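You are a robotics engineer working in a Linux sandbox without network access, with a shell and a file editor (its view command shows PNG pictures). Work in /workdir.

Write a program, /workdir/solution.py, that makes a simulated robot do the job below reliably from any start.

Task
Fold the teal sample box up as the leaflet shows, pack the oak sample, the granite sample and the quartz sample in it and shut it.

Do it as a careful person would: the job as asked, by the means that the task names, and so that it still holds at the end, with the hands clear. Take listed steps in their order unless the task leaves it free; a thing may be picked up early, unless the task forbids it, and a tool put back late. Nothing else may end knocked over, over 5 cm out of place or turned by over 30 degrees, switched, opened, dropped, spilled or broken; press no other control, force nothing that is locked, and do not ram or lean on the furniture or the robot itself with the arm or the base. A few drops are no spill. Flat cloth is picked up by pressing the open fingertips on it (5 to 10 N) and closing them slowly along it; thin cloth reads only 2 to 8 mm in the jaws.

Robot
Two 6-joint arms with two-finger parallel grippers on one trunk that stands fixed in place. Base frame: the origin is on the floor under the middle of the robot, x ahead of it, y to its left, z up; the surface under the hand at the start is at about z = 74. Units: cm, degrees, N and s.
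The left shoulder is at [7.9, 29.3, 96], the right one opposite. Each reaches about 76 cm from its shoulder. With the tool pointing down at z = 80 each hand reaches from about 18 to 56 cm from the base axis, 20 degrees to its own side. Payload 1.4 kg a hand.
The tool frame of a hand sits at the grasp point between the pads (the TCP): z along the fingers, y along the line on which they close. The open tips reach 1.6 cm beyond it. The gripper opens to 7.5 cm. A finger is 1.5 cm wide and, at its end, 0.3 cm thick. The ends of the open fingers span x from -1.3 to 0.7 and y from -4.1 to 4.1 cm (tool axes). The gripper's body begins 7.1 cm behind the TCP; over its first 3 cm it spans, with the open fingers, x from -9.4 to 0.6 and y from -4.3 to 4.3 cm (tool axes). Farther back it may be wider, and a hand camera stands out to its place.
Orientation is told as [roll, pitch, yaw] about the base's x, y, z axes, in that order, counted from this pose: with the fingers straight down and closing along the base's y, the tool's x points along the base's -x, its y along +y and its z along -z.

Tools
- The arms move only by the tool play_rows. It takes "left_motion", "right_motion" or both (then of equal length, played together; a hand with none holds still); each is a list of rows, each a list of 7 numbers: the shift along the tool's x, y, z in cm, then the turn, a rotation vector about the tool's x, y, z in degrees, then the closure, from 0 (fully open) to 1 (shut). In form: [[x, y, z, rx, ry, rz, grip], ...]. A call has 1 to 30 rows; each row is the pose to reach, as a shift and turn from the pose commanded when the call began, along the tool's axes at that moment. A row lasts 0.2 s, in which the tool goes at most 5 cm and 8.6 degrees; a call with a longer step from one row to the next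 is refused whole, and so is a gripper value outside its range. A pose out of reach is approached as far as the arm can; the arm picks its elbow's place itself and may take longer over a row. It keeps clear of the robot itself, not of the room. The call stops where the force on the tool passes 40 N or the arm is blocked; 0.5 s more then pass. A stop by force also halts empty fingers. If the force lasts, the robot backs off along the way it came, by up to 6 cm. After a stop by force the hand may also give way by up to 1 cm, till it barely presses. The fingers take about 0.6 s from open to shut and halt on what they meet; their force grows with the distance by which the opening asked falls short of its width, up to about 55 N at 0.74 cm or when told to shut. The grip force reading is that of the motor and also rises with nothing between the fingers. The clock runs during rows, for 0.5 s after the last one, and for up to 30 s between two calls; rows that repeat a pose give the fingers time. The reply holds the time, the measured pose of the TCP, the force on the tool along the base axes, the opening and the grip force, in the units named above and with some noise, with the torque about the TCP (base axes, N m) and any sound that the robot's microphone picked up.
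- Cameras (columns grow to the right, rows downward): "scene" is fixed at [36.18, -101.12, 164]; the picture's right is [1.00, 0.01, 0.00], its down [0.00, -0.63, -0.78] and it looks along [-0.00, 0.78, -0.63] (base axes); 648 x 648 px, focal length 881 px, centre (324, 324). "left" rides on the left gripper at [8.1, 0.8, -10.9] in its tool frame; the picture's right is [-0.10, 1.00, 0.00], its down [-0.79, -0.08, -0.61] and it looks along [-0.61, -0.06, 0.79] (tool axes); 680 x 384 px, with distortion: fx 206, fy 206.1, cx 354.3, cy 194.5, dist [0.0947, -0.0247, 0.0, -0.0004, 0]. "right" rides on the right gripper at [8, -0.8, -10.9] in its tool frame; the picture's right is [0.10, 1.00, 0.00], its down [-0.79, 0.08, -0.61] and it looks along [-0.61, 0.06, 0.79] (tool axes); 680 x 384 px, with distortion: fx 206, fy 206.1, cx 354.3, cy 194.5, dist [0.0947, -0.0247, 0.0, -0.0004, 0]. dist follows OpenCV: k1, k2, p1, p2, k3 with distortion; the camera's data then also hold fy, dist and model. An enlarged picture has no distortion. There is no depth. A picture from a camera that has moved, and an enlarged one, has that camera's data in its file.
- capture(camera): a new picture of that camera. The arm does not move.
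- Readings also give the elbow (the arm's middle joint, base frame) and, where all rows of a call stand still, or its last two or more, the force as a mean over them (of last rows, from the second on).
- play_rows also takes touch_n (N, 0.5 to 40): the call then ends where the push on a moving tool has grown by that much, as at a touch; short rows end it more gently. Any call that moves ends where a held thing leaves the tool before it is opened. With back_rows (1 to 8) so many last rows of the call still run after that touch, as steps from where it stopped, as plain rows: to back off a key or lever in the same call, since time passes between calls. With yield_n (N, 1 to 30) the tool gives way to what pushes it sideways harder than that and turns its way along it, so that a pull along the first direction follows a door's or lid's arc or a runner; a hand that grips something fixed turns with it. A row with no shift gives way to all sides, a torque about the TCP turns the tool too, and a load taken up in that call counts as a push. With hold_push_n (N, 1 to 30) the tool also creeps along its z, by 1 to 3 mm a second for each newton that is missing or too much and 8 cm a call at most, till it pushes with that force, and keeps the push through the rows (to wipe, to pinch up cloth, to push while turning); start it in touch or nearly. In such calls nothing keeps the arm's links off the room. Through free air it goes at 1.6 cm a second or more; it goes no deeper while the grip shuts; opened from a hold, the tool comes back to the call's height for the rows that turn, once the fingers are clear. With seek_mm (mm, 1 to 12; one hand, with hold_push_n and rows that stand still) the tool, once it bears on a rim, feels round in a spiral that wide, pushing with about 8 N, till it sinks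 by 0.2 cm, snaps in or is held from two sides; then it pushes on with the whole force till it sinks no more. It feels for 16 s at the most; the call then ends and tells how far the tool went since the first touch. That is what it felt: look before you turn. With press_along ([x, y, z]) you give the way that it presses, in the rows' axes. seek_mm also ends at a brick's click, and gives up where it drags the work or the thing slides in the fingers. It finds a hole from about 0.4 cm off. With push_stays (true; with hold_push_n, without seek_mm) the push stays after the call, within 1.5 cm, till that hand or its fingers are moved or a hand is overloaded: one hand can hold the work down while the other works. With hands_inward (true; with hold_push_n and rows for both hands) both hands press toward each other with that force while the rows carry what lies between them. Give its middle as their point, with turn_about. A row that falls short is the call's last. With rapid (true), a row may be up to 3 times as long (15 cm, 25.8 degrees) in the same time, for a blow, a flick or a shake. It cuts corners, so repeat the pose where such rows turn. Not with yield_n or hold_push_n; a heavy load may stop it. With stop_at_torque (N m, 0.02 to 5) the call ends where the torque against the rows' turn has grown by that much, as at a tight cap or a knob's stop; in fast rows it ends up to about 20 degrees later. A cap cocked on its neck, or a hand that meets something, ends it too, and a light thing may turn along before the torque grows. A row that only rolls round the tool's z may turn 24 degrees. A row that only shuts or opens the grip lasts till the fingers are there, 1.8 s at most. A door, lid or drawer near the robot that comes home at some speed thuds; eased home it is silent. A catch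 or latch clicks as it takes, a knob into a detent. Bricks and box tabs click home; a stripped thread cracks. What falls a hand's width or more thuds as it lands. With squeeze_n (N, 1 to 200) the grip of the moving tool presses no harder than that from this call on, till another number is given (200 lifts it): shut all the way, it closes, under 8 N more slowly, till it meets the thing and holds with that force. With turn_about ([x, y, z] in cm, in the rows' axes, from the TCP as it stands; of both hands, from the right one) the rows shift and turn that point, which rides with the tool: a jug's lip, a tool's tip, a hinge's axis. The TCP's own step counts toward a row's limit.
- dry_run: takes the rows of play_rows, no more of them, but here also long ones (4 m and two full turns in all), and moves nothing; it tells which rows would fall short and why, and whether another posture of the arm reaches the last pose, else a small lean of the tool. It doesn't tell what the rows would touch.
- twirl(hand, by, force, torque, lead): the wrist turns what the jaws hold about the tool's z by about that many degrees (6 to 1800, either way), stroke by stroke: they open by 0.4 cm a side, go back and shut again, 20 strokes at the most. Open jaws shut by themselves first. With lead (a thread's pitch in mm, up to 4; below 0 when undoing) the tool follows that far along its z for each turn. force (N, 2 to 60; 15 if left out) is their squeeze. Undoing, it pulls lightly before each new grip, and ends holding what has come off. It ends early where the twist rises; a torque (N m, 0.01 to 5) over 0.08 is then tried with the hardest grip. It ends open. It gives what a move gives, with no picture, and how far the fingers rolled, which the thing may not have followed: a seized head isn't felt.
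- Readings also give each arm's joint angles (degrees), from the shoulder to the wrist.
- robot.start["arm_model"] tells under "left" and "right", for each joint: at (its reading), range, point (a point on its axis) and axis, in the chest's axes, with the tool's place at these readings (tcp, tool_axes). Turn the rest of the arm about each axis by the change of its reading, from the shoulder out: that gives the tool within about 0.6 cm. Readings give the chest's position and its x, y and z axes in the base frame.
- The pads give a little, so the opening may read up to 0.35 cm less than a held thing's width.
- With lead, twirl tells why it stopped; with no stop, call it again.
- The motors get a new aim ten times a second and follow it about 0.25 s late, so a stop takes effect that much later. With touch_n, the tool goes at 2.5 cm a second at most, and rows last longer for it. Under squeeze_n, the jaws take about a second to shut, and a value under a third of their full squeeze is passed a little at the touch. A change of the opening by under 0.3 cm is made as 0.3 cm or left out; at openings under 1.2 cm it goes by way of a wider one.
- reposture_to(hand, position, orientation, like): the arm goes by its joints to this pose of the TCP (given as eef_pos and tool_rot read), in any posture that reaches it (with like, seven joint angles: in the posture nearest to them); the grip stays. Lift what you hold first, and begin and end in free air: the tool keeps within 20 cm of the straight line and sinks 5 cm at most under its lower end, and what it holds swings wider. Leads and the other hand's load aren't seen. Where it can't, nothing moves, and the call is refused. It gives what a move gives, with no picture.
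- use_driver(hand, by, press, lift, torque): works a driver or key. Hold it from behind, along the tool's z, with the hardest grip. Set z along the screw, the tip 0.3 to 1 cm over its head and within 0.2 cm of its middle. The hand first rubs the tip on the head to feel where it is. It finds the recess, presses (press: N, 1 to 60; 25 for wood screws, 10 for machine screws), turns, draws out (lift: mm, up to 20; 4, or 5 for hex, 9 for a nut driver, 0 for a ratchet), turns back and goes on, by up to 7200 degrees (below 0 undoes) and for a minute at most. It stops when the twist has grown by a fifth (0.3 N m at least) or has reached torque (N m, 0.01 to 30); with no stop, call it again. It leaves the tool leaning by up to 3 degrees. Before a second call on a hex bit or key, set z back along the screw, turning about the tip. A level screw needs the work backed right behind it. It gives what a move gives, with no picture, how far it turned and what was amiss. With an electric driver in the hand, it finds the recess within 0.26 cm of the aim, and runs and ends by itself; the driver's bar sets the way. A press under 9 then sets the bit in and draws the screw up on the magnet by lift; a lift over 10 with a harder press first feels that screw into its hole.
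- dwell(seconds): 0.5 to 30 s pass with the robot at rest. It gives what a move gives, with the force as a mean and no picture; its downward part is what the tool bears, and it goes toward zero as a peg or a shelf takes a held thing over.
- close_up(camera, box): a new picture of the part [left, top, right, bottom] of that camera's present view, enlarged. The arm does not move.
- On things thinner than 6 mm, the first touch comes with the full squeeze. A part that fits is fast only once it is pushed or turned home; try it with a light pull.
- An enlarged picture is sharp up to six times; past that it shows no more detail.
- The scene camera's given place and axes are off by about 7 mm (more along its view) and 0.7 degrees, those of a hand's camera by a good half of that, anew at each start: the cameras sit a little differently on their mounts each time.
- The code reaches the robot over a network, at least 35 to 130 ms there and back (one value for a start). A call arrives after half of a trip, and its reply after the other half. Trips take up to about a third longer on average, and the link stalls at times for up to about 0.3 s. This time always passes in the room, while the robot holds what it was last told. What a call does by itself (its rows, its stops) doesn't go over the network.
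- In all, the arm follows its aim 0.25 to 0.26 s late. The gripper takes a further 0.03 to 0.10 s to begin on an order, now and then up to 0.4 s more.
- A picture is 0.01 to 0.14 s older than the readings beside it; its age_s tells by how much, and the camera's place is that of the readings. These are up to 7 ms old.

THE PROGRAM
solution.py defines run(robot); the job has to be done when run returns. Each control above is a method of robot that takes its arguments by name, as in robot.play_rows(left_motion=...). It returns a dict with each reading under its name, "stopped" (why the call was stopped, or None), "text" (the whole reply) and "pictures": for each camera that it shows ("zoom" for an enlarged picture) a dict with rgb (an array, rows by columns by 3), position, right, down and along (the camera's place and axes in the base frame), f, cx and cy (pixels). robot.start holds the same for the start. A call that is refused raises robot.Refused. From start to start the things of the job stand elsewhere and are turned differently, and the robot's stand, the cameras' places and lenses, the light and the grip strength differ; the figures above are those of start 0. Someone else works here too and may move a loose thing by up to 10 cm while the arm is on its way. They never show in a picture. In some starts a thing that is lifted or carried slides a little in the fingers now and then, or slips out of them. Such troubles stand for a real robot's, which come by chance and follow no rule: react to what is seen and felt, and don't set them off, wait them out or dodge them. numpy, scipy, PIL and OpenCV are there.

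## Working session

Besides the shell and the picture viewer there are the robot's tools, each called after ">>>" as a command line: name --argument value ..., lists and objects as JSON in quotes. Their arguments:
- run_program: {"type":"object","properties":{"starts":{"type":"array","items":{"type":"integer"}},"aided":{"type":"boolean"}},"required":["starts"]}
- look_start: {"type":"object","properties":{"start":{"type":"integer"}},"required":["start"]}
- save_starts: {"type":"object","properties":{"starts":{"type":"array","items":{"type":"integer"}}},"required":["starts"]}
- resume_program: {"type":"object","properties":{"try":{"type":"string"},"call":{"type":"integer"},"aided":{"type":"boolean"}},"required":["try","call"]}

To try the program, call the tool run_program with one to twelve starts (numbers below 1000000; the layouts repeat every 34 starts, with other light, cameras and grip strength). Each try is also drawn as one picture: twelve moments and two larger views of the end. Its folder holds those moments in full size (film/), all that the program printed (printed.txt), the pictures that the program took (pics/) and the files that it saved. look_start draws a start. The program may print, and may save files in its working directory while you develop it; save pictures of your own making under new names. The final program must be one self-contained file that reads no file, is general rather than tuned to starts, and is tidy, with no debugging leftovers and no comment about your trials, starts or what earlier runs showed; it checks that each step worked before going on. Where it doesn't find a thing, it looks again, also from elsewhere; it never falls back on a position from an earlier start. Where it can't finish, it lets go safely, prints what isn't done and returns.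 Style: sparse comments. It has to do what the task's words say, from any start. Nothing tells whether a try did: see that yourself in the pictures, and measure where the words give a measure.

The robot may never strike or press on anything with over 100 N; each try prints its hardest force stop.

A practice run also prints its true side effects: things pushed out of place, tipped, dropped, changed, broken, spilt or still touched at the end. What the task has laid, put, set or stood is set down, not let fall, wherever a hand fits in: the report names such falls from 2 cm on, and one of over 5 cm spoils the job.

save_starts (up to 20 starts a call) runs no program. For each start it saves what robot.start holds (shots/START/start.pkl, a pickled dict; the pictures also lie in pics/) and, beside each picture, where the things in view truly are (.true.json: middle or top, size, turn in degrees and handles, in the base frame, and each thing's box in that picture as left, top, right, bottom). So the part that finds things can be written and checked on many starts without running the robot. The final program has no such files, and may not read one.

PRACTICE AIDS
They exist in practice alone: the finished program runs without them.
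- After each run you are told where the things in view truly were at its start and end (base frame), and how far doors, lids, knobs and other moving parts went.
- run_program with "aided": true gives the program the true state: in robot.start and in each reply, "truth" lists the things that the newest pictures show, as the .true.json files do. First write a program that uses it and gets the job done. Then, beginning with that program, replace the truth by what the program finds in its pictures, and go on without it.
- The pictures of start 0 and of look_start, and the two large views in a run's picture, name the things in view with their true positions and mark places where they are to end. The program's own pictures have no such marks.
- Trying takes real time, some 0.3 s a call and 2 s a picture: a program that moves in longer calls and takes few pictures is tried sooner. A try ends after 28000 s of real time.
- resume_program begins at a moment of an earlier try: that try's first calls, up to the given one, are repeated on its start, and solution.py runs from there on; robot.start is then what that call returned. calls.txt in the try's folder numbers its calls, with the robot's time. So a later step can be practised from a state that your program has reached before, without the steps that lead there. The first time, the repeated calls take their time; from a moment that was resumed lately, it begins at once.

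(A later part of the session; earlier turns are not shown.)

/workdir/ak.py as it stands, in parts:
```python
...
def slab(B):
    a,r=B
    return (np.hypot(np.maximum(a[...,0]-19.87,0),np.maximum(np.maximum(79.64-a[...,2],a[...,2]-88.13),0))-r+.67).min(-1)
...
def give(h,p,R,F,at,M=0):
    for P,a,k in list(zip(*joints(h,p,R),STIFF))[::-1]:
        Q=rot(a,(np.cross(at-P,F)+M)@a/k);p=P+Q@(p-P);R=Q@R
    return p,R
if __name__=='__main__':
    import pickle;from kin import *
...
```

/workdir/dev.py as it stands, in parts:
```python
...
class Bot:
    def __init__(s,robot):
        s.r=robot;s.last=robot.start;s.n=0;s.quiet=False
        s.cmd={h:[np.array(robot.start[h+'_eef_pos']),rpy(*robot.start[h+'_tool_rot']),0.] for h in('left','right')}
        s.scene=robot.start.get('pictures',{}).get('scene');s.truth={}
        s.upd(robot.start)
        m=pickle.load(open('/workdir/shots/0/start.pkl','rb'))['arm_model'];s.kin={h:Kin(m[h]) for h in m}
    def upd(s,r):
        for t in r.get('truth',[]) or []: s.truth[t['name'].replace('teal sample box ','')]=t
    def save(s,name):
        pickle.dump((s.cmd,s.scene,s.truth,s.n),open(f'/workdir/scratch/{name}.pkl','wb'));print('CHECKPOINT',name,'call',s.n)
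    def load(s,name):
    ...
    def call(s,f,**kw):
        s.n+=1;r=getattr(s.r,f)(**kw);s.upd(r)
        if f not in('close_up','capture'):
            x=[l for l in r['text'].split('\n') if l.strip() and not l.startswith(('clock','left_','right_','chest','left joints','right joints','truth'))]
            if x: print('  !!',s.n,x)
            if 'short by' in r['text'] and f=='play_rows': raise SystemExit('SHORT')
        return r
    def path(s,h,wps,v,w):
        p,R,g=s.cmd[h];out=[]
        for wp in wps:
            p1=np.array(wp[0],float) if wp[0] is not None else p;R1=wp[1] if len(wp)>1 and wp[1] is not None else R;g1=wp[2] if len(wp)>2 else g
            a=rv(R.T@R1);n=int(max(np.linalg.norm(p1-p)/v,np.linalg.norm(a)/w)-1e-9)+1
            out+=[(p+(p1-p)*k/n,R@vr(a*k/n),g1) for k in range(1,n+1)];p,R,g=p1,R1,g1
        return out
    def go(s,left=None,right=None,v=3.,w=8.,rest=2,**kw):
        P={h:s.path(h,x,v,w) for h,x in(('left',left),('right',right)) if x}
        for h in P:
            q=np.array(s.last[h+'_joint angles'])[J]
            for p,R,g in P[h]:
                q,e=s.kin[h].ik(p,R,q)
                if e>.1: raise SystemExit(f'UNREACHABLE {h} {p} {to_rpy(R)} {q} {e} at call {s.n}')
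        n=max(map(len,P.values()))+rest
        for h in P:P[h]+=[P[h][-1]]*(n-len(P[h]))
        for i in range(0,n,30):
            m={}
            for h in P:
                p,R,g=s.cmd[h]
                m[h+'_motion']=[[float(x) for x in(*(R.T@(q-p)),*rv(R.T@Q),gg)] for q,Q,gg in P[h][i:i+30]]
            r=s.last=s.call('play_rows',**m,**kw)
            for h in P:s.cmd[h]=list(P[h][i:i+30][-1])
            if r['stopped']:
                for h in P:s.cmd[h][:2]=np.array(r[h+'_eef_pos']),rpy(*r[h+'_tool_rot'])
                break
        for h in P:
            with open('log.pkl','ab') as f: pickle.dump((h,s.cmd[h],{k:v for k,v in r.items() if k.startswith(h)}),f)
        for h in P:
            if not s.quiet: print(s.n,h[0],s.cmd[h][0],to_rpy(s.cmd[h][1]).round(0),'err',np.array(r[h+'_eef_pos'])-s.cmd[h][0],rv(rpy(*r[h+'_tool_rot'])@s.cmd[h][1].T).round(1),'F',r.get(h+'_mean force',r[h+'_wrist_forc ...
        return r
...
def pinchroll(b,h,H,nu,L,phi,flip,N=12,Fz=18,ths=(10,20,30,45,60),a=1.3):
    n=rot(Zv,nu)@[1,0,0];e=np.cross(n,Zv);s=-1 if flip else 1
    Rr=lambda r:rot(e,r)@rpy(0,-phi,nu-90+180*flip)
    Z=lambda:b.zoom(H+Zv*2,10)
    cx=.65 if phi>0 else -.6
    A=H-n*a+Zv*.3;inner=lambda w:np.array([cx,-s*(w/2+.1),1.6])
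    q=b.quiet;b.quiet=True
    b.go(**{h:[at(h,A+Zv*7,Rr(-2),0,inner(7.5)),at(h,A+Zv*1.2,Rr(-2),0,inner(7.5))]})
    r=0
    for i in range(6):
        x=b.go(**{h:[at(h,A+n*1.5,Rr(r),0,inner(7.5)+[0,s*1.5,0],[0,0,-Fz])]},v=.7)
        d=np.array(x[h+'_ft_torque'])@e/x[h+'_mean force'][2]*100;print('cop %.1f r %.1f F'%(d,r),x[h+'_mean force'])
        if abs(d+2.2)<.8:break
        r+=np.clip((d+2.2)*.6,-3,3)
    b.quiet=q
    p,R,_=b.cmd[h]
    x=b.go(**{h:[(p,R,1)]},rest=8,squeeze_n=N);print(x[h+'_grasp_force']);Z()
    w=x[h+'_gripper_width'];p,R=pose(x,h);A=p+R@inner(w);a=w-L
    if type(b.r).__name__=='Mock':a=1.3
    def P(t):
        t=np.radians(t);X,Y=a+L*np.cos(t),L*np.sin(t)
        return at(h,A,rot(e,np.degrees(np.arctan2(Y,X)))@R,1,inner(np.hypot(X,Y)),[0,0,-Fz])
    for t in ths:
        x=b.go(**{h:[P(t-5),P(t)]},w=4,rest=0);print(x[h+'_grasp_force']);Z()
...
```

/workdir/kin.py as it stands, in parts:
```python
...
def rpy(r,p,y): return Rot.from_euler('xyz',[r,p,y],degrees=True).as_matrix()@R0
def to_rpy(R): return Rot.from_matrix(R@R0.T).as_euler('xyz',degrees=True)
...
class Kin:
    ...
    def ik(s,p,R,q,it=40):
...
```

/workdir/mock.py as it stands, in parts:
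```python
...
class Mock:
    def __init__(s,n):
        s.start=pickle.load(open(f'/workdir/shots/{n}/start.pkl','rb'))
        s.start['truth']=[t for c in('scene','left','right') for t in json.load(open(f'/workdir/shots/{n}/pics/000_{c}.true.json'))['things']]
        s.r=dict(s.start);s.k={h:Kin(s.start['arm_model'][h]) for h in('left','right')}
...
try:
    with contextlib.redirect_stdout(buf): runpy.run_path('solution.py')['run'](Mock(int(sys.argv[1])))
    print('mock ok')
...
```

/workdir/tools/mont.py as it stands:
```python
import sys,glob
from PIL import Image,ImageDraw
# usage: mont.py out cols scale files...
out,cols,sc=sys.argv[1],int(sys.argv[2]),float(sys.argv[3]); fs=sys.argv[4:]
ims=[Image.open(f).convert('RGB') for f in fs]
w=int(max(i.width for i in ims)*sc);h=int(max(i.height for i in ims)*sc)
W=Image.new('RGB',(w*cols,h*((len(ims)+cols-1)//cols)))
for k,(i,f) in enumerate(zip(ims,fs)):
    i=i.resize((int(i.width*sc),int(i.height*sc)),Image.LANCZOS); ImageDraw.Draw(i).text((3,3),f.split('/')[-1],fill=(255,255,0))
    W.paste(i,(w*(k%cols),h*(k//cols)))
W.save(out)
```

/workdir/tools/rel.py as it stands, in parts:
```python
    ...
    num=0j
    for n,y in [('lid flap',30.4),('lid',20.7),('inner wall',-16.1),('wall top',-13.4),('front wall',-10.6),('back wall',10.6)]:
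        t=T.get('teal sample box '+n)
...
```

```bash
cd /workdir; cat > core.py <<'E'
import numpy as np
from scipy.spatial.transform import Rotation

HANDS = ('left', 'right')
OTHER = {'left': 'right', 'right': 'left'}
SHOULDER = {'left': np.array([6, 30, 96.]), 'right': np.array([6, -30, 96.])}
X, Y, Z = np.eye(3)
DOWN = np.diag([-1., 1., -1.])
TABLE = 74.0
LINKS = 2.0, 26.4, 25.22, 7.35
WRIST = np.array([-4.4, 0, -16.63])
Q_MIN = np.radians([-140, -88, 0, -74, -88, -118])
Q_MAX = np.radians([140, 118, 161, 101.5, 88, 118])
STIFFNESS = np.array([8000, 8000, 8000, 1000, 1000, 1000.])
TIP = np.array([0, 0, 1.6])


def dot(a, b):
    return (a * b).sum(-1)


def norm(a):
    return np.linalg.norm(a, axis=-1)


def apply(R, v):
    return (R @ np.asarray(v, float)[..., None])[..., 0]


def turn(axis, degrees):
    w = np.asarray(axis, float) * np.asarray(degrees, float)[..., None]
    return Rotation.from_rotvec(w.reshape(-1, 3), degrees=True).as_matrix().reshape(w.shape + (3,))


def rotvec(R):
    return Rotation.from_matrix(R).as_rotvec(degrees=True)


def heading(degrees):
    a = np.radians(degrees)
    return np.stack([np.cos(a), np.sin(a), 0 * a], -1)


def sind(a):
    return np.sin(np.radians(a))


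def cosd(a):
    return np.cos(np.radians(a))


def inverse(hand, p, R):
    """Joint angles for tool poses; a negative elbow angle means out of reach."""
    off, upper, fore, short = LINKS
    w = p + R @ WRIST - SHOULDER[hand]
    a = np.arctan2(w[..., 1], w[..., 0])
    out, side, z = heading(np.degrees(a)), heading(np.degrees(a) + 90), R[..., 2]
    t = np.arctan2(dot(z, out), z[..., 2]) % (2 * np.pi)
    axis = np.cross(out * np.sin(t)[..., None] + Z * np.cos(t)[..., None], side)
    r, h = dot(w, out) - short * np.sin(t) - off, w[..., 2] - short * np.cos(t)
    c = (r * r + h * h - upper ** 2 - fore ** 2) / (2 * upper * fore)
    b = np.arccos(np.clip(c, -1, 1))
    s = np.arctan2(r, h) - np.arctan2(fore * np.sin(b), upper + fore * np.cos(b))
    return np.stack([a, s, b - np.maximum(c - 1, 0), t - s - b, -np.arcsin(np.clip(dot(z, side), -1, 1)),
                     np.arctan2(dot(R[..., 1], axis), -dot(R[..., 0], axis))], -1)


def chain(hand, q):
    """Tool position and rotation, and the joints' points and axes."""
    off, upper, fore, short = LINKS
    out, side = heading(np.degrees(q[..., 0])), heading(np.degrees(q[..., 0]) + 90)
    pitch = np.cumsum(q[..., 1:4], -1)[..., None]
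    d = out[..., None, :] * np.sin(pitch) + Z * np.cos(pitch)
    root = SHOULDER[hand] + off * out
    elbow = root + upper * d[..., 0, :]
    bend = elbow + fore * d[..., 1, :]
    wrist = bend + short * d[..., 2, :]
    axis = np.cross(d[..., 2, :], side)
    z = d[..., 2, :] * np.cos(q[..., 4:5]) - side * np.sin(q[..., 4:5])
    w, c, s = np.cross(z, axis), np.cos(q[..., 5:]), np.sin(q[..., 5:])
    R = np.stack([-axis * c - w * s, axis * s - w * c, z], -1)
    points = np.stack([SHOULDER[hand] + 0 * out, root, elbow, bend, wrist, wrist], -2)
    return wrist - R @ WRIST, R, points, np.stack([Z + 0 * out, side, side, side, -axis, z], -2)


def forward(hand, q):
    return chain(hand, q)[:2]


def reach(hand, point, R, on_tool=TIP):
    return inverse(hand, point - apply(R, on_tool), R)


def loaded(hand, q, point, force):
    """The command that makes the soft arm exert a force at a point while it stands at q."""
    _, _, points, axes = chain(hand, q)
    torque = np.cross(np.asarray(point)[..., None, :] - points, np.asarray(force, float)[..., None, :])
    return q + dot(torque, axes) / STIFFNESS


def slack(q):
    room = np.degrees(np.minimum(q - Q_MIN, Q_MAX - q))
    room[..., 2] = (room[..., 2] - 12) / 2
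    return room.min(-1)


def row_of_balls(a, b, count, radius):
    return np.c_[np.linspace(a, b, count), np.full(count, radius)]


FINGER = np.vstack([row_of_balls([0, .2, 1.2], [-.3, 1, -5], 4, .56), row_of_balls([-8.5, 1, -5.5], [-2.4, .6, -1.3], 3, .56)])
BODY = np.vstack([row_of_balls([-1.2, s, -8.6], [-7.6, s, -8.6], 3, .7) for s in (3.26, -3.26)]
                 + [row_of_balls([-4.4, 0, -10], [-4.4, 0, -17], 3, .8), row_of_balls([10.4, 0, -8.6], [1, 0, -12.5], 4, .75)])
RADII = np.r_[FINGER[:, 3], FINGER[:, 3], BODY[:, 3], 3.7, 3.8, 5, [3.3] * 6]


def balls(hand, q, grip):
    p, R, points, axes = chain(hand, q)
    finger = FINGER[:, :3] + 3.75 * (1 - grip) * Y
    on_tool = np.vstack([finger, finger * [1, -1, 1], BODY[:, :3]])
    elbow, bend, wrist = (points[..., i, :] for i in (2, 3, 4))
    arm = [wrist - 6.37 * axes[..., 4, :], wrist - 1.69 * axes[..., 4, :], bend]
    arm += [elbow + (bend - elbow) * s for s in np.linspace(0, .85, 6)]
    return np.concatenate([p[..., None, :] + on_tool @ np.swapaxes(R, -1, -2), np.stack(arm, -2)], -2)


def trunk_gap(B):
    return (np.hypot(np.maximum(B[..., 0] - 19.87, 0), np.maximum(np.abs(B[..., 2] - 83.9) - 4.25, 0)) - RADII + .67).min(-1)


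def arm_gap(A, B):
    """Least gap between each set of balls in A and all the sets in B."""
    B, radii = B.reshape(-1, 3), np.tile(RADII, B.size // 3 // len(RADII))
    square = dot(A, A)[..., None] + dot(B, B) - 2 * A @ B.T
    return ((np.sqrt(np.maximum(square, 0)) - radii).min(-1) - RADII).min(-1)
E
cat > scratch/t.py <<'E'
import sys;sys.path.insert(0,'/workdir')
import core as C,ak,numpy as np
from kin import *
for h in C.HANDS:
  for R,p in((rpy(10,-20,30),np.array([40,5,80.])),(rpy(-30,15,-70),np.array([30,-5,77.]))):
    q=C.inverse(h,p,R);p2,R2=C.forward(h,q);print(np.abs(p2-p).max().round(6),np.abs(R2-R).max().round(6),np.degrees(q).round(0),ak.ik(h,p,R)[0].round(0))
    F=np.array([5,-3,-12.]);P=p+R@C.TIP;a=C.forward(h,C.loaded(h,q,P,F));b=ak.give(h,p,R,F,P);print((a[0]-b[0]).round(2),C.trunk_gap(C.balls(h,q,0)).round(2),ak.slab(ak.balls(h,p,R,0)).round(2))
E
python scratch/t.py
```

```text
0.0 0.0 [-40.  47.  65.  70. -22. -72.] [ 40.  47.  79.  56. 112.  72.]
[-0.  0.  0.] 9.82 9.82
2.142564 0.150201 [-49.  90.  -9. 115.  23.  22.] [ 49.  90.  14. 102.  67. -22.]
[ 1.12 -0.88  3.07] 6.75 6.76
0.0 0.0 [43. 46. 69. 44. -5. 12.] [43. 46. 82. 30. 85. 12.]
[-0.  0.  0.] 9.82 9.82
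0.0 0.0 [ 31.  54.  73.  81. -18.  92.] [31. 54. 86. 68. 72. 92.]
[ 0.  0. -0.] 6.78 6.77
```

```bash
cd /workdir; cat > arms.py <<'E'
from core import *

CARD = 0.3
# name: parent, middle of the crease and outward heading on the flat blank, length, extent along the crease
PANELS = {
    'floor': (None, (0, -8.15), 90, 16.3, 9.65),
    'left side': ('floor', (-9.65, 0), 180, 4.95, 7.81),
    'right side': ('floor', (9.65, 0), 0, 4.95, 7.81),
    'left front ear': ('left side', (-12.17, -7.81), -90, 6.1, 2.28),
    'right front ear': ('right side', (12.17, -7.81), -90, 6.1, 2.28),
    'left back ear': ('left side', (-12.17, 7.81), 90, 5.7, 2.28),
    'right back ear': ('right side', (12.17, 7.81), 90, 5.7, 2.28),
    'front wall': ('floor', (0, -8.15), -90, 4.92, 9.6),
    'wall top': ('front wall', (0, -13.07), -90, .68, 9.3),
    'inner wall': ('wall top', (0, -13.75), -90, 4.8, 9.3),
    'back wall': ('floor', (0, 8.15), 90, 4.91, 9.6),
    'lid': ('back wall', (0, 13.06), 90, 15.29, 9.21),
    'left lid wing': ('lid', (-9.21, 21), 180, 4.1, 6.5),
    'right lid wing': ('lid', (9.21, 21), 0, 4.1, 6.5),
    'lid flap': ('lid', (0, 28.35), 90, 4.05, 8.6),
}


class Box:
    def __init__(self, x, y, yaw):
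        self.pose = np.array([x, y, yaw], float)
        self.angle = dict.fromkeys(PANELS, 0.)

    def frame(self, name, **angles):
        """Rotation and shift that carry a panel from the flat blank to the room."""
        parent, middle, out = PANELS[name][:3]
        if parent is None:
            return turn(Z, self.pose[2]), np.array([*self.pose[:2], TABLE + CARD / 2])
        R, t = self.frame(parent, **angles)
        fold, middle = turn(heading(out - 90), angles.get(name, self.angle[name])), np.array([*middle, 0])
        return R @ fold, t + R @ (middle - fold @ middle)

    def point(self, name, u, v, w=0, **angles):
        R, t = self.frame(name, **angles)
        return t + R @ [u, v, w]

    def crease(self, name, **angles):
        """Middle of a panel's crease, its axis, and the parent's outward direction and inner normal."""
        parent, middle, out = PANELS[name][:3]
        R, t = self.frame(parent, **angles)
        return t + R @ [*middle, 0], R @ heading(out - 90), R @ heading(out), R[:, 2]

    def slabs(self, skip=(), **angles):
        found = []
        for name, (_, middle, out, length, half) in PANELS.items():
            if name not in skip:
                R, t = self.frame(name, **angles)
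                centre = t + R @ ([*middle, 0] + heading(out) * length / 2)
                axes, size = R @ turn(Z, out), np.array([length / 2, half, CARD / 2])
                if centre[2] + np.abs(axes[2]) @ size > TABLE + .6:
                    found.append((centre, axes, size))
        return found


def room_gap(B, slabs):
    gap = (B[..., 2] - TABLE - RADII)[..., BULK].min(-1)
    for centre, axes, size in slabs:
        d = np.abs((B - centre) @ axes) - size
        gap = np.minimum(gap, (norm(np.maximum(d, 0)) + np.minimum(d.max(-1), 0) - RADII).min(-1))
    return gap


BULK = np.ones(len(RADII), bool)
BULK[[0, 1, 6, 7, 8, 13]] = False


def leaning(tilts, yaw_step=20):
    """Tool rotations: every yaw, leaning every way by the given angles."""
    leans = [turn(heading(a), t) for t in tilts for a in range(0, 360 if t else 1, 30)]
    return (np.array(leans)[:, None] @ turn(Z, np.arange(0, 360, yaw_step)) @ DOWN).reshape(-1, 3, 3)


def tilt_of(R):
    return np.degrees(np.arccos(np.clip(-R[..., 2, 2], -1, 1)))


class Stroke:
    """The best of many ways to lead a point of the tool along a path."""

    def __init__(self, hand, rotations, points, forces=(0, 0, 0), on_tool=TIP, grip=1, cost=0, slabs=(), avoid=None):
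        points = np.asarray(points, float)
        R = rotations if rotations.ndim == 4 else rotations[:, None]
        q = reach(hand, points, R + np.zeros(points.shape + (3,)), on_tool)
        command = loaded(hand, q, points, np.broadcast_to(forces, points.shape))
        margin = np.minimum(slack(q), slack(command)).min(-1) / 4
        cost = cost + 0 * margin
        keep = np.argsort(cost - np.minimum(margin, 2))[:300]
        q, command, margin, cost = q[keep], command[keep], margin[keep], cost[keep]
        true, told = balls(hand, q, grip), balls(hand, command, grip)
        margin = np.minimum(margin, np.minimum(trunk_gap(told) + .5, room_gap(true, slabs) + 1).min(-1))
        if avoid is not None:
            margin = np.minimum(margin, np.minimum(arm_gap(true, avoid[0]), arm_gap(told, avoid[1])).min(-1) - .5)
        score = np.minimum(margin, 2) + 3 * np.minimum(margin - 1, 0) - cost
        i = np.argmax(score)
        self.hand, self.grip, self.score, self.margin, self.choice = hand, grip, score[i], margin[i], keep[i]
        self.q, self.command, self.swept = q[i], command[i], (true[i], told[i])
        self.R = forward(hand, self.q)[1]


class Arms:
    def __init__(self, robot):
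        self.robot, self.last = robot, robot.start
        self.q = {h: self.measured(h) for h in HANDS}
        self.grip = dict.fromkeys(HANDS, 0.)

    def pose(self, hand):
        R = Rotation.from_euler('xyz', self.last[hand + '_tool_rot'], degrees=True).as_matrix() @ DOWN
        return np.array(self.last[hand + '_eef_pos']), R

    def measured(self, hand):
        return inverse(hand, *self.pose(hand))

    def tip(self, hand, on_tool=TIP):
        p, R = self.pose(hand)
        return p + R @ on_tool

    def force(self, hand):
        return np.array(self.last.get(hand + '_mean force', self.last[hand + '_wrist_force']))

    def width(self, hand):
        return self.last[hand + '_gripper_width']

    def steps(self, hand, path, grip, speed, spin):
        rows, q = [], self.q[hand]
        for goal in path:
            for count in range(1, 200):
                between = np.linspace(q, goal, count + 1)
                p, R = forward(hand, between)
                if norm(np.diff(p, axis=0)).max() <= speed and norm(rotvec(np.swapaxes(R[:-1], 1, 2) @ R[1:])).max() <= spin:
                    break
            rows += list(between[1:])
            q = goal
        return rows

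    def play(self, paths, grip=None, speed=4., spin=8., rest=2, **options):
        """Leads the hands through lists of joint angles; False if a stop or a limit cut it short."""
        rows = {h: self.steps(h, path, grip, speed, spin) for h, path in paths.items()}
        count = max(map(len, rows.values())) + rest
        for h in rows:
            rows[h] = np.array(rows[h] + rows[h][-1:] * (count - len(rows[h])))
            self.grip[h] = self.grip[h] if grip is None else grip
        for first in range(0, count, 30):
            motion = {}
            for h in rows:
                (p0, R0), (p, R) = forward(h, self.q[h]), forward(h, rows[h][first:first + 30])
                motion[h + '_motion'] = np.c_[(p - p0) @ R0, rotvec(R0.T @ R), np.full(len(p), self.grip[h])].tolist()
            self.last = self.robot.play_rows(**motion, **options)
            cut = self.last['stopped'] or 'short by' in self.last['text']
            for h in rows:
                self.q[h] = self.measured(h) if cut else rows[h][first:first + 30][-1]
            if cut:
                return False
        return True

    def jaws(self, hand, grip, rest=3, **options):
        return self.play({hand: [self.q[hand]]}, grip, rest=rest, **options)

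    def raised(self, hand, q, height):
        p, R = forward(hand, q)
        for back in (0, 2, 4, 7):
            for rise in (height, .7 * height):
                up = inverse(hand, p + Z * rise - back * heading(np.degrees(q[0])), R)
                if slack(up) > 0:
                    return up
        return q

    def route(self, hand, goal, slabs, grip):
        """A free way through the air to a goal, coming down from above."""
        other = balls(OTHER[hand], self.q[OTHER[hand]], self.grip[OTHER[hand]])
        best = None
        for clear in (7, 12, 20):
            ends = [self.raised(hand, q, max(TABLE + clear - forward(hand, q)[0][2], 0)) for q in (self.q[hand], goal)]
            for via in ([], [park(hand)]):
                way = [ends[0], *via, ends[1]]
                B = balls(hand, np.concatenate([np.linspace(a, b, 14) for a, b in zip(way, way[1:])]), grip)
                gap = min(trunk_gap(B).min() + .5, room_gap(B, slabs).min() - .5, arm_gap(B, other).min() - .5)
                if gap > 1:
                    return way + [goal]
                if best is None or gap > best[0]:
                    best = gap, way + [goal]
        return best[1]


def park(hand):
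    side = 1 if hand == 'left' else -1
    return inverse(hand, np.array([33, side * 30, 94.]), DOWN)
E
cat > rig.py <<'E'
"""dev harness: counts calls, keeps truth, checkpoints"""
import pickle,json,numpy as np
from arms import *
from kin import to_rpy
np.set_printoptions(precision=1,suppress=True,linewidth=200)
class Tap:
    def __init__(s,robot):
        s.r=robot;s.start=robot.start;s.n=0;s.truth={};s.Refused=getattr(robot,'Refused',Exception)
        s.scene=robot.start.get('pictures',{}).get('scene');s.upd(robot.start)
    def upd(s,r):
        for t in r.get('truth',[]) or []: s.truth[t['name'].replace('teal sample box ','')]=t
    def __getattr__(s,f):
        def call(**kw):
            s.n+=1;r=getattr(s.r,f)(**kw);s.upd(r)
            if f not in('close_up','capture'):
                x=[l[:170] for l in r['text'].split('\n') if l.strip() and not l.startswith(('clock','left_','right_','chest','left joints','right joints','truth','stops so'))]
                if x: print('  !!',s.n,x)
            return r
        return call
    def zoom(s,P,half=20):
        c=s.scene;d=np.array(P)-c['position'];z=d@c['along'];x=c['cx']+c['f']*(d@c['right'])/z;y=c['cy']+c['f']*(d@c['down'])/z
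        h=min(half*c['f']/z,323);x=np.clip(x,h,648-h);y=np.clip(y,h,648-h)
        return s.close_up(camera='scene',box=[int(x-h),int(y-h),int(x+h),int(y+h)])
    def sync(s,box,half=24,at=None,tag=''):
        r=s.zoom(box.point('floor',0,5) if at is None else at,half);old=dict(box.angle)
        if getattr(s.r,'mock',0):return
        s.fill(box);t=s.truth['teal sample box']
        print('  pic',s.n,tag,box.pose,'tilt',t['tilt'],{k:v for k,v in box.angle.items() if abs(v-old[k])>.5})
    def fill(s,box):
        t=s.truth['teal sample box'];box.pose[:]=*t['centre'][:2],t['yaw']
        for k in box.angle:
            if 'now' in s.truth.get(k,{}):box.angle[k]=s.truth[k]['now']
    def save(s,name,job):
        if getattr(s.r,'mock',0):return
        pickle.dump((s.n,s.truth,s.scene,job.arms.q,job.arms.grip,{k:v for k,v in job.__dict__.items() if k not in('arms','robot')}),open(f'/workdir/scratch/{name}.pkl','wb'));print('CHECKPOINT',name,'call',s.n)
    def load(s,name,job):
        s.n,s.truth,s.scene,job.arms.q,job.arms.grip,d=pickle.load(open(f'/workdir/scratch/{name}.pkl','rb'));job.__dict__.update(d)
        if getattr(s.r,'mock',0):
            for h in HANDS:s.r.put(h,*forward(h,job.arms.q[h]))
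            job.arms.last=dict(s.r.r)
def tell(a,h,tag=''):
    if getattr(a.robot.r,'mock',0):return
    p,R=a.pose(h);print(a.robot.n,tag,h[0],'tip',a.tip(h),'rpy',to_rpy(R).round(0),'F',a.force(h),'w',a.width(h),a.last[h+'_grasp_force'])
class Mock:
    mock=1
    def __init__(s,n):
        s.start=pickle.load(open(f'/workdir/shots/{n}/start.pkl','rb'))
        s.start['truth']=[t for c in('scene','left','right') for t in json.load(open(f'/workdir/shots/{n}/pics/000_{c}.true.json'))['things']]
        s.r={k:v for k,v in s.start.items() if k!='truth'};s.r['text']='';s.r['stopped']=None
    def put(s,h,p,R):s.r[h+'_eef_pos']=list(p);s.r[h+'_tool_rot']=list(to_rpy(R))
    def play_rows(s,**kw):
        for h in HANDS:
            m=kw.get(h+'_motion')
            if m:
                p=np.array(s.r[h+'_eef_pos']);R=Rotation.from_euler('xyz',s.r[h+'_tool_rot'],degrees=True).as_matrix()@DOWN
                for row in m:
                    P,Q=p+R@row[:3],R@Rotation.from_rotvec(row[3:6],degrees=True).as_matrix();q=inverse(h,P,Q)
                    if slack(q)<-6.1 or trunk_gap(balls(h,q,row[6]))<0:print('MOCK LIMIT',h,P,np.degrees(q),trunk_gap(balls(h,q,row[6])))
                s.put(h,P,Q)
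        r=dict(s.r);r.update({h+'_mean force':[0,0,10.] for h in HANDS});return r
    def __getattr__(s,n):return lambda **k:dict(s.r)
if __name__=='__main__':
    import sys,runpy,time;t=time.time()
    runpy.run_path('solution.py')['run'](Mock(int(sys.argv[1])));print('mock done %.0f s'%(time.time()-t))
E
cat > job.py <<'E'
from rig import *
class Job:
    def __init__(s,robot):
        s.robot=robot;s.arms=Arms(robot);s.box=Box(0,0,0);robot.fill(s.box);s.things=[]
    def slabs(s,skip=(),**k):return s.box.slabs(skip,**k)+s.things
    def go(s,h,q,grip=None,**k):
        g=s.arms.grip[h] if grip is None else grip
        return s.arms.play({h:s.arms.route(h,q,s.slabs(),g)},g,**k)
    def park(s,h):s.go(h,park(h),rest=0)
    def crease(s,name,N=22,Fz=29,top=48,a=1.5,hands=HANDS,spots=(-3,0,3)):
        A=s.arms;H,e,n,m=s.box.crease(name);L=PANELS[name][3];nu=np.degrees(np.arctan2(n[1],n[0]))
        th=np.linspace(0,top,6);roll=lambda a:np.degrees(np.arctan2(L*sind(th),a+L*cosd(th)))
        plans=[]
        for h in hands:
            for flip in(1,-1):
                phis=np.arange(-25,26,5.);R0=turn(n,phis)@turn(Z,nu-90*flip)@DOWN
                for x in spots:
                    P=H+e*x-n*a+Z*CARD/2
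                    st=Stroke(h,turn(e,roll(a))@R0[:,None],[P]*6,[0,0,-Fz],[0,-flip*3.3,1.6],.1,np.abs(phis)/25+abs(x)/10,s.slabs())
                    plans.append((st.score,h,flip,P,st,phis[st.choice]))
        _,h,flip,P,st,phi=max(plans,key=lambda p:p[0]);print('crease',name,h,'flip',flip,'phi',phi,'margin %.1f'%st.margin)
        R0=st.R[0];cx=0 if abs(phi)<3 else .6*np.sign(-R0[2,0]);inner=lambda w:np.array([cx,-flip*(w/2+.1),1.6])
        s.park(OTHER[h]);r=-2.
        s.go(h,reach(h,P+Z*1.2,turn(e,r)@R0,inner(7.5)),0,squeeze_n=N)
        for i in range(6):
            A.play({h:[loaded(h,reach(h,P,turn(e,r)@R0,inner(7.5)),P+n*1.5,[0,0,-Fz])]},speed=.8)
            d=np.array(A.last[h+'_ft_torque'])@e/A.force(h)[2]*100
            if abs(d+2.3)<.8 or getattr(s.robot.r,'mock',0):break
            r+=np.clip((d+2.3)*.8,-3,3)
        tell(A,h,'cop %.1f r %.1f'%(d,r))
        A.jaws(h,1,8,squeeze_n=N);tell(A,h,'clamp')
        w=A.width(h) if not getattr(s.robot.r,'mock',0) else a+L;P=A.tip(h,inner(w));R=A.pose(h)[1] if not getattr(s.robot.r,'mock',0) else R0;a=w-L
        if getattr(s.robot.r,'mock',0):P=plans[0][3]*0+H-n*a
        span=np.hypot(L*sind(th),a+L*cosd(th))
        q=[loaded(h,reach(h,P,turn(e,t)@R,inner(sp)),P,[0,0,-Fz]) for t,sp in zip(roll(a),span)]
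        A.play({h:q[1:]},rest=0);tell(A,h,'rolled');s.robot.sync(s.box)
        A.play({h:[A.measured(h)]},rest=0);A.jaws(h,0)
        p,R=forward(h,A.q[h]);A.play({h:[inverse(h,p+Z*4+n*.5,R)]},rest=0);s.park(h);s.robot.sync(s.box)
    def sweep(s,name,top,holds,hold=24,k=.008,r=3.9,hands=HANDS,spots=(-3,0,3),look=(60,100,130)):
        A=s.arms;H,e,n,m=s.box.crease(name);L=PANELS[name][3];t0=s.box.angle[name];r=min(r,L-1)
        th=np.array([t0,*[t for t in(30,45,60,75,90,105,120,135,150,165) if t0+5<t<top-5],top]);d=np.outer(cosd(th),n)+np.outer(sind(th),m);nrm=np.outer(sind(th),n)-np.outer(cosd(th),m)
        tips=np.where((th<90)[:,None],d*L-Z*(L-r)+n*.5,d*r+nrm*.45);tips[:,2]=np.maximum(tips[:,2],-.1)
        M=k*np.minimum(th-t0,29+.28*(th-29));gam=np.interp(th,[0,60,90,120,150,180],[10,10,-10,-50,-78,-90])
        F=(M/(np.where(th<90,L,r)/100)/sind(th+gam))[:,None]*(np.outer(sind(gam),m)-np.outer(cosd(gam),n))
        tips=np.vstack([tips[0]+n*1.5,tips]);F=np.vstack([[0,0,0],F]);th=np.r_[t0,th]
        R=leaning([0,8,16,24]);lean=-np.degrees(np.arcsin(R[:,:,2]@n));ok=(R[:,:,0]@n<.25)&(lean>-3);R,lean=R[ok],lean[ok]
        kids=[name]+[c for c in PANELS if PANELS[c][0]==name];plans=[];RH=leaning([0,15,30,42],30)
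        for h in hands:
            for x in spots:
                f=Stroke(h,R,H+e*x+tips,F,cost=np.abs(lean-14)/20+tilt_of(R)/50+abs(x)/10,slabs=s.slabs(kids))
                if f.margin<0:continue
                for P in holds:
                    o=Stroke(OTHER[h],RH,[P],[0,0,-hold],cost=tilt_of(RH)/50+abs((P-H)@e-x)/5,slabs=s.slabs()+s.slabs(**{name:top}),avoid=f.swept)
                    plans.append((f.score+o.score,f,o,P,x))
        _,f,o,P,x=max(plans,key=lambda p:p[0]);h,g=f.hand,o.hand
        print('sweep',name,h,x,to_rpy(f.R[0]).round(0),'margin %.1f'%f.margin,'holder',P,to_rpy(o.R[0]).round(0),'%.1f'%o.margin)
        s.go(g,reach(g,P+Z*1.2,o.R[0]),1,squeeze_n=200);A.play({g:o.command},speed=1);tell(A,g,'hold')
        s.go(h,reach(h,H+e*x+tips[0]+Z*1.5,f.R[0]),1,rest=0,squeeze_n=200);A.play({h:f.command[:1]},speed=1);tell(A,h,'down')
        i=1
        for t in (*look,top):
            j=np.searchsorted(th,t,'right')
            if j>i:
                A.play({h:f.command[i:j]},speed=1.5);i=j;tell(A,h,'%d want %s %s'%(th[j-1],H+e*x+tips[j-1],-F[j-1]));s.robot.sync(s.box)
        if getattr(s.robot.r,'mock',0):s.box.angle[name]=.72*(top-29)
        back=[reach(h,H+e*x+tips[j]+Z*(j<len(th)-1)*.5,f.R[0]) for j in range(len(th)-1,0,-1) if th[j]>=85]
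        A.play({h:back+[reach(h,H+e*x+n*2.5+Z*7,f.R[0])]},speed=2,rest=0)
        A.play({g:[reach(g,P+Z*2,o.R[0])]},rest=0);s.park(h);s.park(g);s.robot.sync(s.box)
E
cat > solution.py <<'E'
import sys;sys.path.insert(0,'/workdir')
from job import *
def run(robot):
    robot=Tap(robot);j=Job(robot);b=j.box
    for side in('right side','left side'):
        j.crease(side)
        if getattr(robot.r,'mock',0):b.angle[side]=17
    robot.save('a0',j)
    j.sweep('right side',150,[b.point('floor',u,v,.15) for u in(-6,-3) for v in(-4,0,4)])
    robot.save('a1',j)
    if getattr(robot.r,'mock',0):j.sweep('left side',150,[b.point('floor',u,v,.15) for u in(6,3) for v in(-4,0,4)])
E
python rig.py 2
```

```text
crease right side left flip 1 phi 0.0 margin 2.4
crease left side left flip -1 phi 0.0 margin 1.5
sweep right side left 0 [-3. 16. 80.] margin 2.8 holder [32.   2.5 74.3] [  0.   0. 150.] 1.8
sweep left side right 0 [ -5.  -6. 100.] margin 0.5 holder [44.   3.3 74.3] [-38. -20. -23.] 1.6
MOCK LIMIT right [21.5  1.6 77.6] [ 68.1  32.8  97.7  41.7   1.1 -32. ] -0.029999999999999916
MOCK LIMIT right [21.5  1.6 76.9] [ 68.1  33.9  98.   40.2   1.1 -32. ] -0.029999999999999916
MOCK LIMIT right [21.5  1.6 76.1] [ 68.1  34.9  98.3  38.8   1.1 -32. ] -0.029999999999999916
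MOCK LIMIT right [21.5  1.6 76.1] [ 68.1  34.9  98.3  38.8   1.1 -32. ] -0.029999999999999916
MOCK LIMIT right [21.5  1.6 76.1] [ 68.1  34.9  98.3  38.8   1.1 -32. ] -0.029999999999999916
MOCK LIMIT right [22.3  1.6 76.1] [ 67.1  35.5  97.3  39.2   1.  -33. ] -0.029999999999999916
MOCK LIMIT right [23.   1.7 76.1] [ 66.   36.   96.4  39.7   0.8 -34. ] -0.029999999999999916
MOCK LIMIT right [24.2  2.1 76.9] [ 65.4  35.3  95.6  39.6   2.3 -34.7] -0.029999999999999916
MOCK LIMIT right [25.3  2.4 77.8] [ 64.7  34.5  94.8  39.6   3.8 -35.4] -0.029999999999999916
mock done 5 s
```

>>> run_program --starts '[2]' --aided true

```text
start 2: the program ran to its end; ended at 124 s after 56 calls; force stops 0; side effects: none; picture: runs/028_start2/film.png
truly, at the start (base frame, cm): teal sample box middle [38.0, 2.9, 74.1], turned 4.0 degrees; oak sample middle [39.7, 46.0, 75.0], turned 92.0 degrees; teal sample box inside top [37.9, 3.1, 74.3], turned 4.0 degrees; granite sample middle [36.8, -26.3, 75.0], turned 143.0 degrees; quartz sample middle [57.8, -21.0, 75.0], turned -96.0 degrees; teal sample box left front ear middle [26.6, -8.6, 74.1], turned to -0.0 degrees (shut 90.0, open 0.0); teal sample box left back ear middle [25.2, 12.6, 74.1], turned to 0.0 degrees (shut 90.0, open 0.0); teal sample box back wall middle [37.2, 13.5, 74.1], turned to -0.0 degrees (shut 90.0, open 0.0); teal sample box inner wall middle [39.1, -13.2, 74.1], turned to -0.0 degrees (shut 90.0, open 0.0); teal sample box wall top middle [38.9, -10.4, 74.1], turned to -0.0 degrees (shut 90.0, open 0.0); teal sample box front wall middle [38.7, -7.7, 74.1], turned to -0.0 degrees (shut 90.0, open 0.0); teal sample box left side middle [25.9, 2.1, 74.1], turned to 0.0 degrees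 (shut 90.0, open 0.0); teal sample box left lid wing middle [25.4, 23.2, 74.1], turned to 0.0 degrees (shut 90.0, open 0.0); teal sample box lid middle [36.5, 23.6, 74.1], turned to 0.0 degrees (shut 90.0, open 0.0); teal sample box right back ear middle [49.3, 14.3, 74.1], turned to 0.0 degrees (shut 90.0, open 0.0); teal sample box right lid wing middle [47.6, 24.7, 74.1], turned to 0.0 degrees (shut 90.0, open 0.0)
truly, at the end (base frame, cm): teal sample box middle [38.5, 3.1, 74.2], turned 5.0 degrees; oak sample middle [39.7, 46.0, 75.0], turned 92.0 degrees; teal sample box inside top [38.5, 3.3, 74.3], turned 5.0 degrees; granite sample middle [36.8, -26.3, 75.0], turned 143.0 degrees; quartz sample middle [57.8, -21.0, 75.0], turned -96.0 degrees; teal sample box lid flap middle [35.9, 33.4, 74.2], turned to 0.0 degrees (shut 90.0, open 0.0); teal sample box lid middle [36.8, 23.7, 74.1], turned to 0.0 degrees (shut 90.0, open 0.0); teal sample box left lid wing middle [25.7, 23.1, 74.2], turned to 0.0 degrees (shut 90.0, open 0.0); teal sample box right lid wing middle [47.8, 25.0, 74.2], turned to 0.0 degrees (shut 90.0, open 0.0); teal sample box back wall middle [37.6, 13.7, 74.2], turned to -0.0 degrees (shut 90.0, open 0.0); teal sample box inner wall middle [39.9, -13.0, 74.2], turned to -0.0 degrees (shut 90.0, open 0.0); teal sample box left back ear middle [25.6, 12.6, 74.6], turned to 0.1 degrees (shut 90.0, open 0.0); teal sample box right back ear middle [48.1, 14.5, 76.5], turned to -8.7 degrees (shut 90.0, open 0.0); teal sample box wall top middle [39.7, -10.3, 74.2], turned to -0.0 degrees (shut 90.0, open 0.0); teal sample box left front ear middle [27.5, -8.7, 74.6], turned to 0.0 degrees (shut 90.0, open 0.0); teal sample box front wall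 middle [39.5, -7.5, 74.2], turned to 0.1 degrees (shut 90.0, open 0.0)
truly, parts that move: teal sample box left front ear turns from 90 (shut) to 0 (open) degrees: -0 at the start, -0 to -0 on the way, 0 at the end; teal sample box left back ear turns from 90 (shut) to 0 (open) degrees: 0 at the start, 0 to 0.1 on the way, 0.1 at the end; teal sample box back wall turns from 90 (shut) to 0 (open) degrees: -0 at the start, -0 to 0.1 on the way, -0 at the end; teal sample box inner wall turns from 90 (shut) to 0 (open) degrees: -0 at the start, -0 to -0 on the way, -0 at the end; teal sample box wall top turns from 90 (shut) to 0 (open) degrees: -0 at the start, -0 to -0 on the way, -0 at the end; teal sample box front wall turns from 90 (shut) to 0 (open) degrees: -0 at the start, -0 to 0.2 on the way, 0.1 at the end; teal sample box left side turns from 90 (shut) to 0 (open) degrees: 0 at the start, 0 to 11 on the way, 11 at the end; teal sample box left lid wing turns from 90 (shut) to 0 (open) degrees: 0 at the start, 0 to 0 on the way, 0 at the end
crease right side left flip 1 phi 0.0 margin 2.4
crease left side left flip -1 phi 0.0 margin 1.5
sweep right side left 0 [-3. 16. 80.] margin 2.8 holder [32.   2.5 74.3] [  0.   0. 150.] 1.8
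sweep left side right 0 [ -5.  -6. 100.] margin 0.5 holder [44.   3.3 74.3] [-38. -20. -23.] 1.6
  !! 42 ["right hand out of reach, approached as far as the arm can: row 17 (row 17: the arm would meet the robot's body; short by 1.1 cm and 0.0 degrees)"]
  !! 43 ["right hand out of reach, approached as far as the arm can: row 1 (row 1: the arm would meet the robot's body; short by 1.0 cm and 0.0 degrees)"]
  !! 44 ["right hand out of reach, approached as far as the arm can: row 1 (row 1: the arm would meet the robot's body; short by 1.0 cm and 0.0 degrees)"]
```

```bash
cd /workdir; cut -c1-220 runs/028_start2/printed.txt; ls runs/028_start2/pics | grep png
```

```text
crease right side left flip 1 phi 0.0 margin 2.4
crease left side left flip -1 phi 0.0 margin 1.5
sweep right side left 0 [-3. 16. 80.] margin 2.8 holder [32.   2.5 74.3] [  0.   0. 150.] 1.8
sweep left side right 0 [ -5.  -6. 100.] margin 0.5 holder [44.   3.3 74.3] [-38. -20. -23.] 1.6
  !! 42 ["right hand out of reach, approached as far as the arm can: row 17 (row 17: the arm would meet the robot's body; short by 1.1 cm and 0.0 degrees)"]
  !! 43 ["right hand out of reach, approached as far as the arm can: row 1 (row 1: the arm would meet the robot's body; short by 1.0 cm and 0.0 degrees)"]
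  !! 44 ["right hand out of reach, approached as far as the arm can: row 1 (row 1: the arm would meet the robot's body; short by 1.0 cm and 0.0 degrees)"]
000_left.png
000_right.png
000_scene.png
008_zoom.png
014_zoom.png
023_zoom.png
029_zoom.png
037_zoom.png
040_zoom.png
042_zoom.png
044_zoom.png
051_zoom.png
059_zoom.png
061_zoom.png
064_zoom.png
066_zoom.png
073_zoom.png
```

```bash
cd /workdir; sed -i "s/getattr(s.r,'mock',0)/s.mock/g; s/getattr(a.robot.r,'mock',0)/a.robot.mock/g; s/s.r=robot;s.start/s.mock=type(robot).__name__=='Mock';s.r=robot;s.start/" rig.py; sed -i "s/getattr(s.robot.r,'mock',0)/s.robot.mock/g" job.py; sed -i "s/getattr(robot.r,'mock',0)/robot.mock/g" solution.py
cd runs/028_start2/pics; python /workdir/tools/mont.py /workdir/scratch/m0.png 4 0.55 008_zoom.png 014_zoom.png 023_zoom.png 037_zoom.png 040_zoom.png 042_zoom.png 044_zoom.png 051_zoom.png; ls *.json | head -20; python -c "
import json;print(json.load(open('044_zoom.json')).keys())"
```

```text
000_left.json
000_right.json
000_scene.json
008_zoom.json
014_zoom.json
023_zoom.json
029_zoom.json
037_zoom.json
040_zoom.json
042_zoom.json
044_zoom.json
051_zoom.json
059_zoom.json
061_zoom.json
064_zoom.json
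066_zoom.json
073_zoom.json
dict_keys(['position', 'right', 'down', 'along', 'f', 'cx', 'cy', 'age_s'])
```

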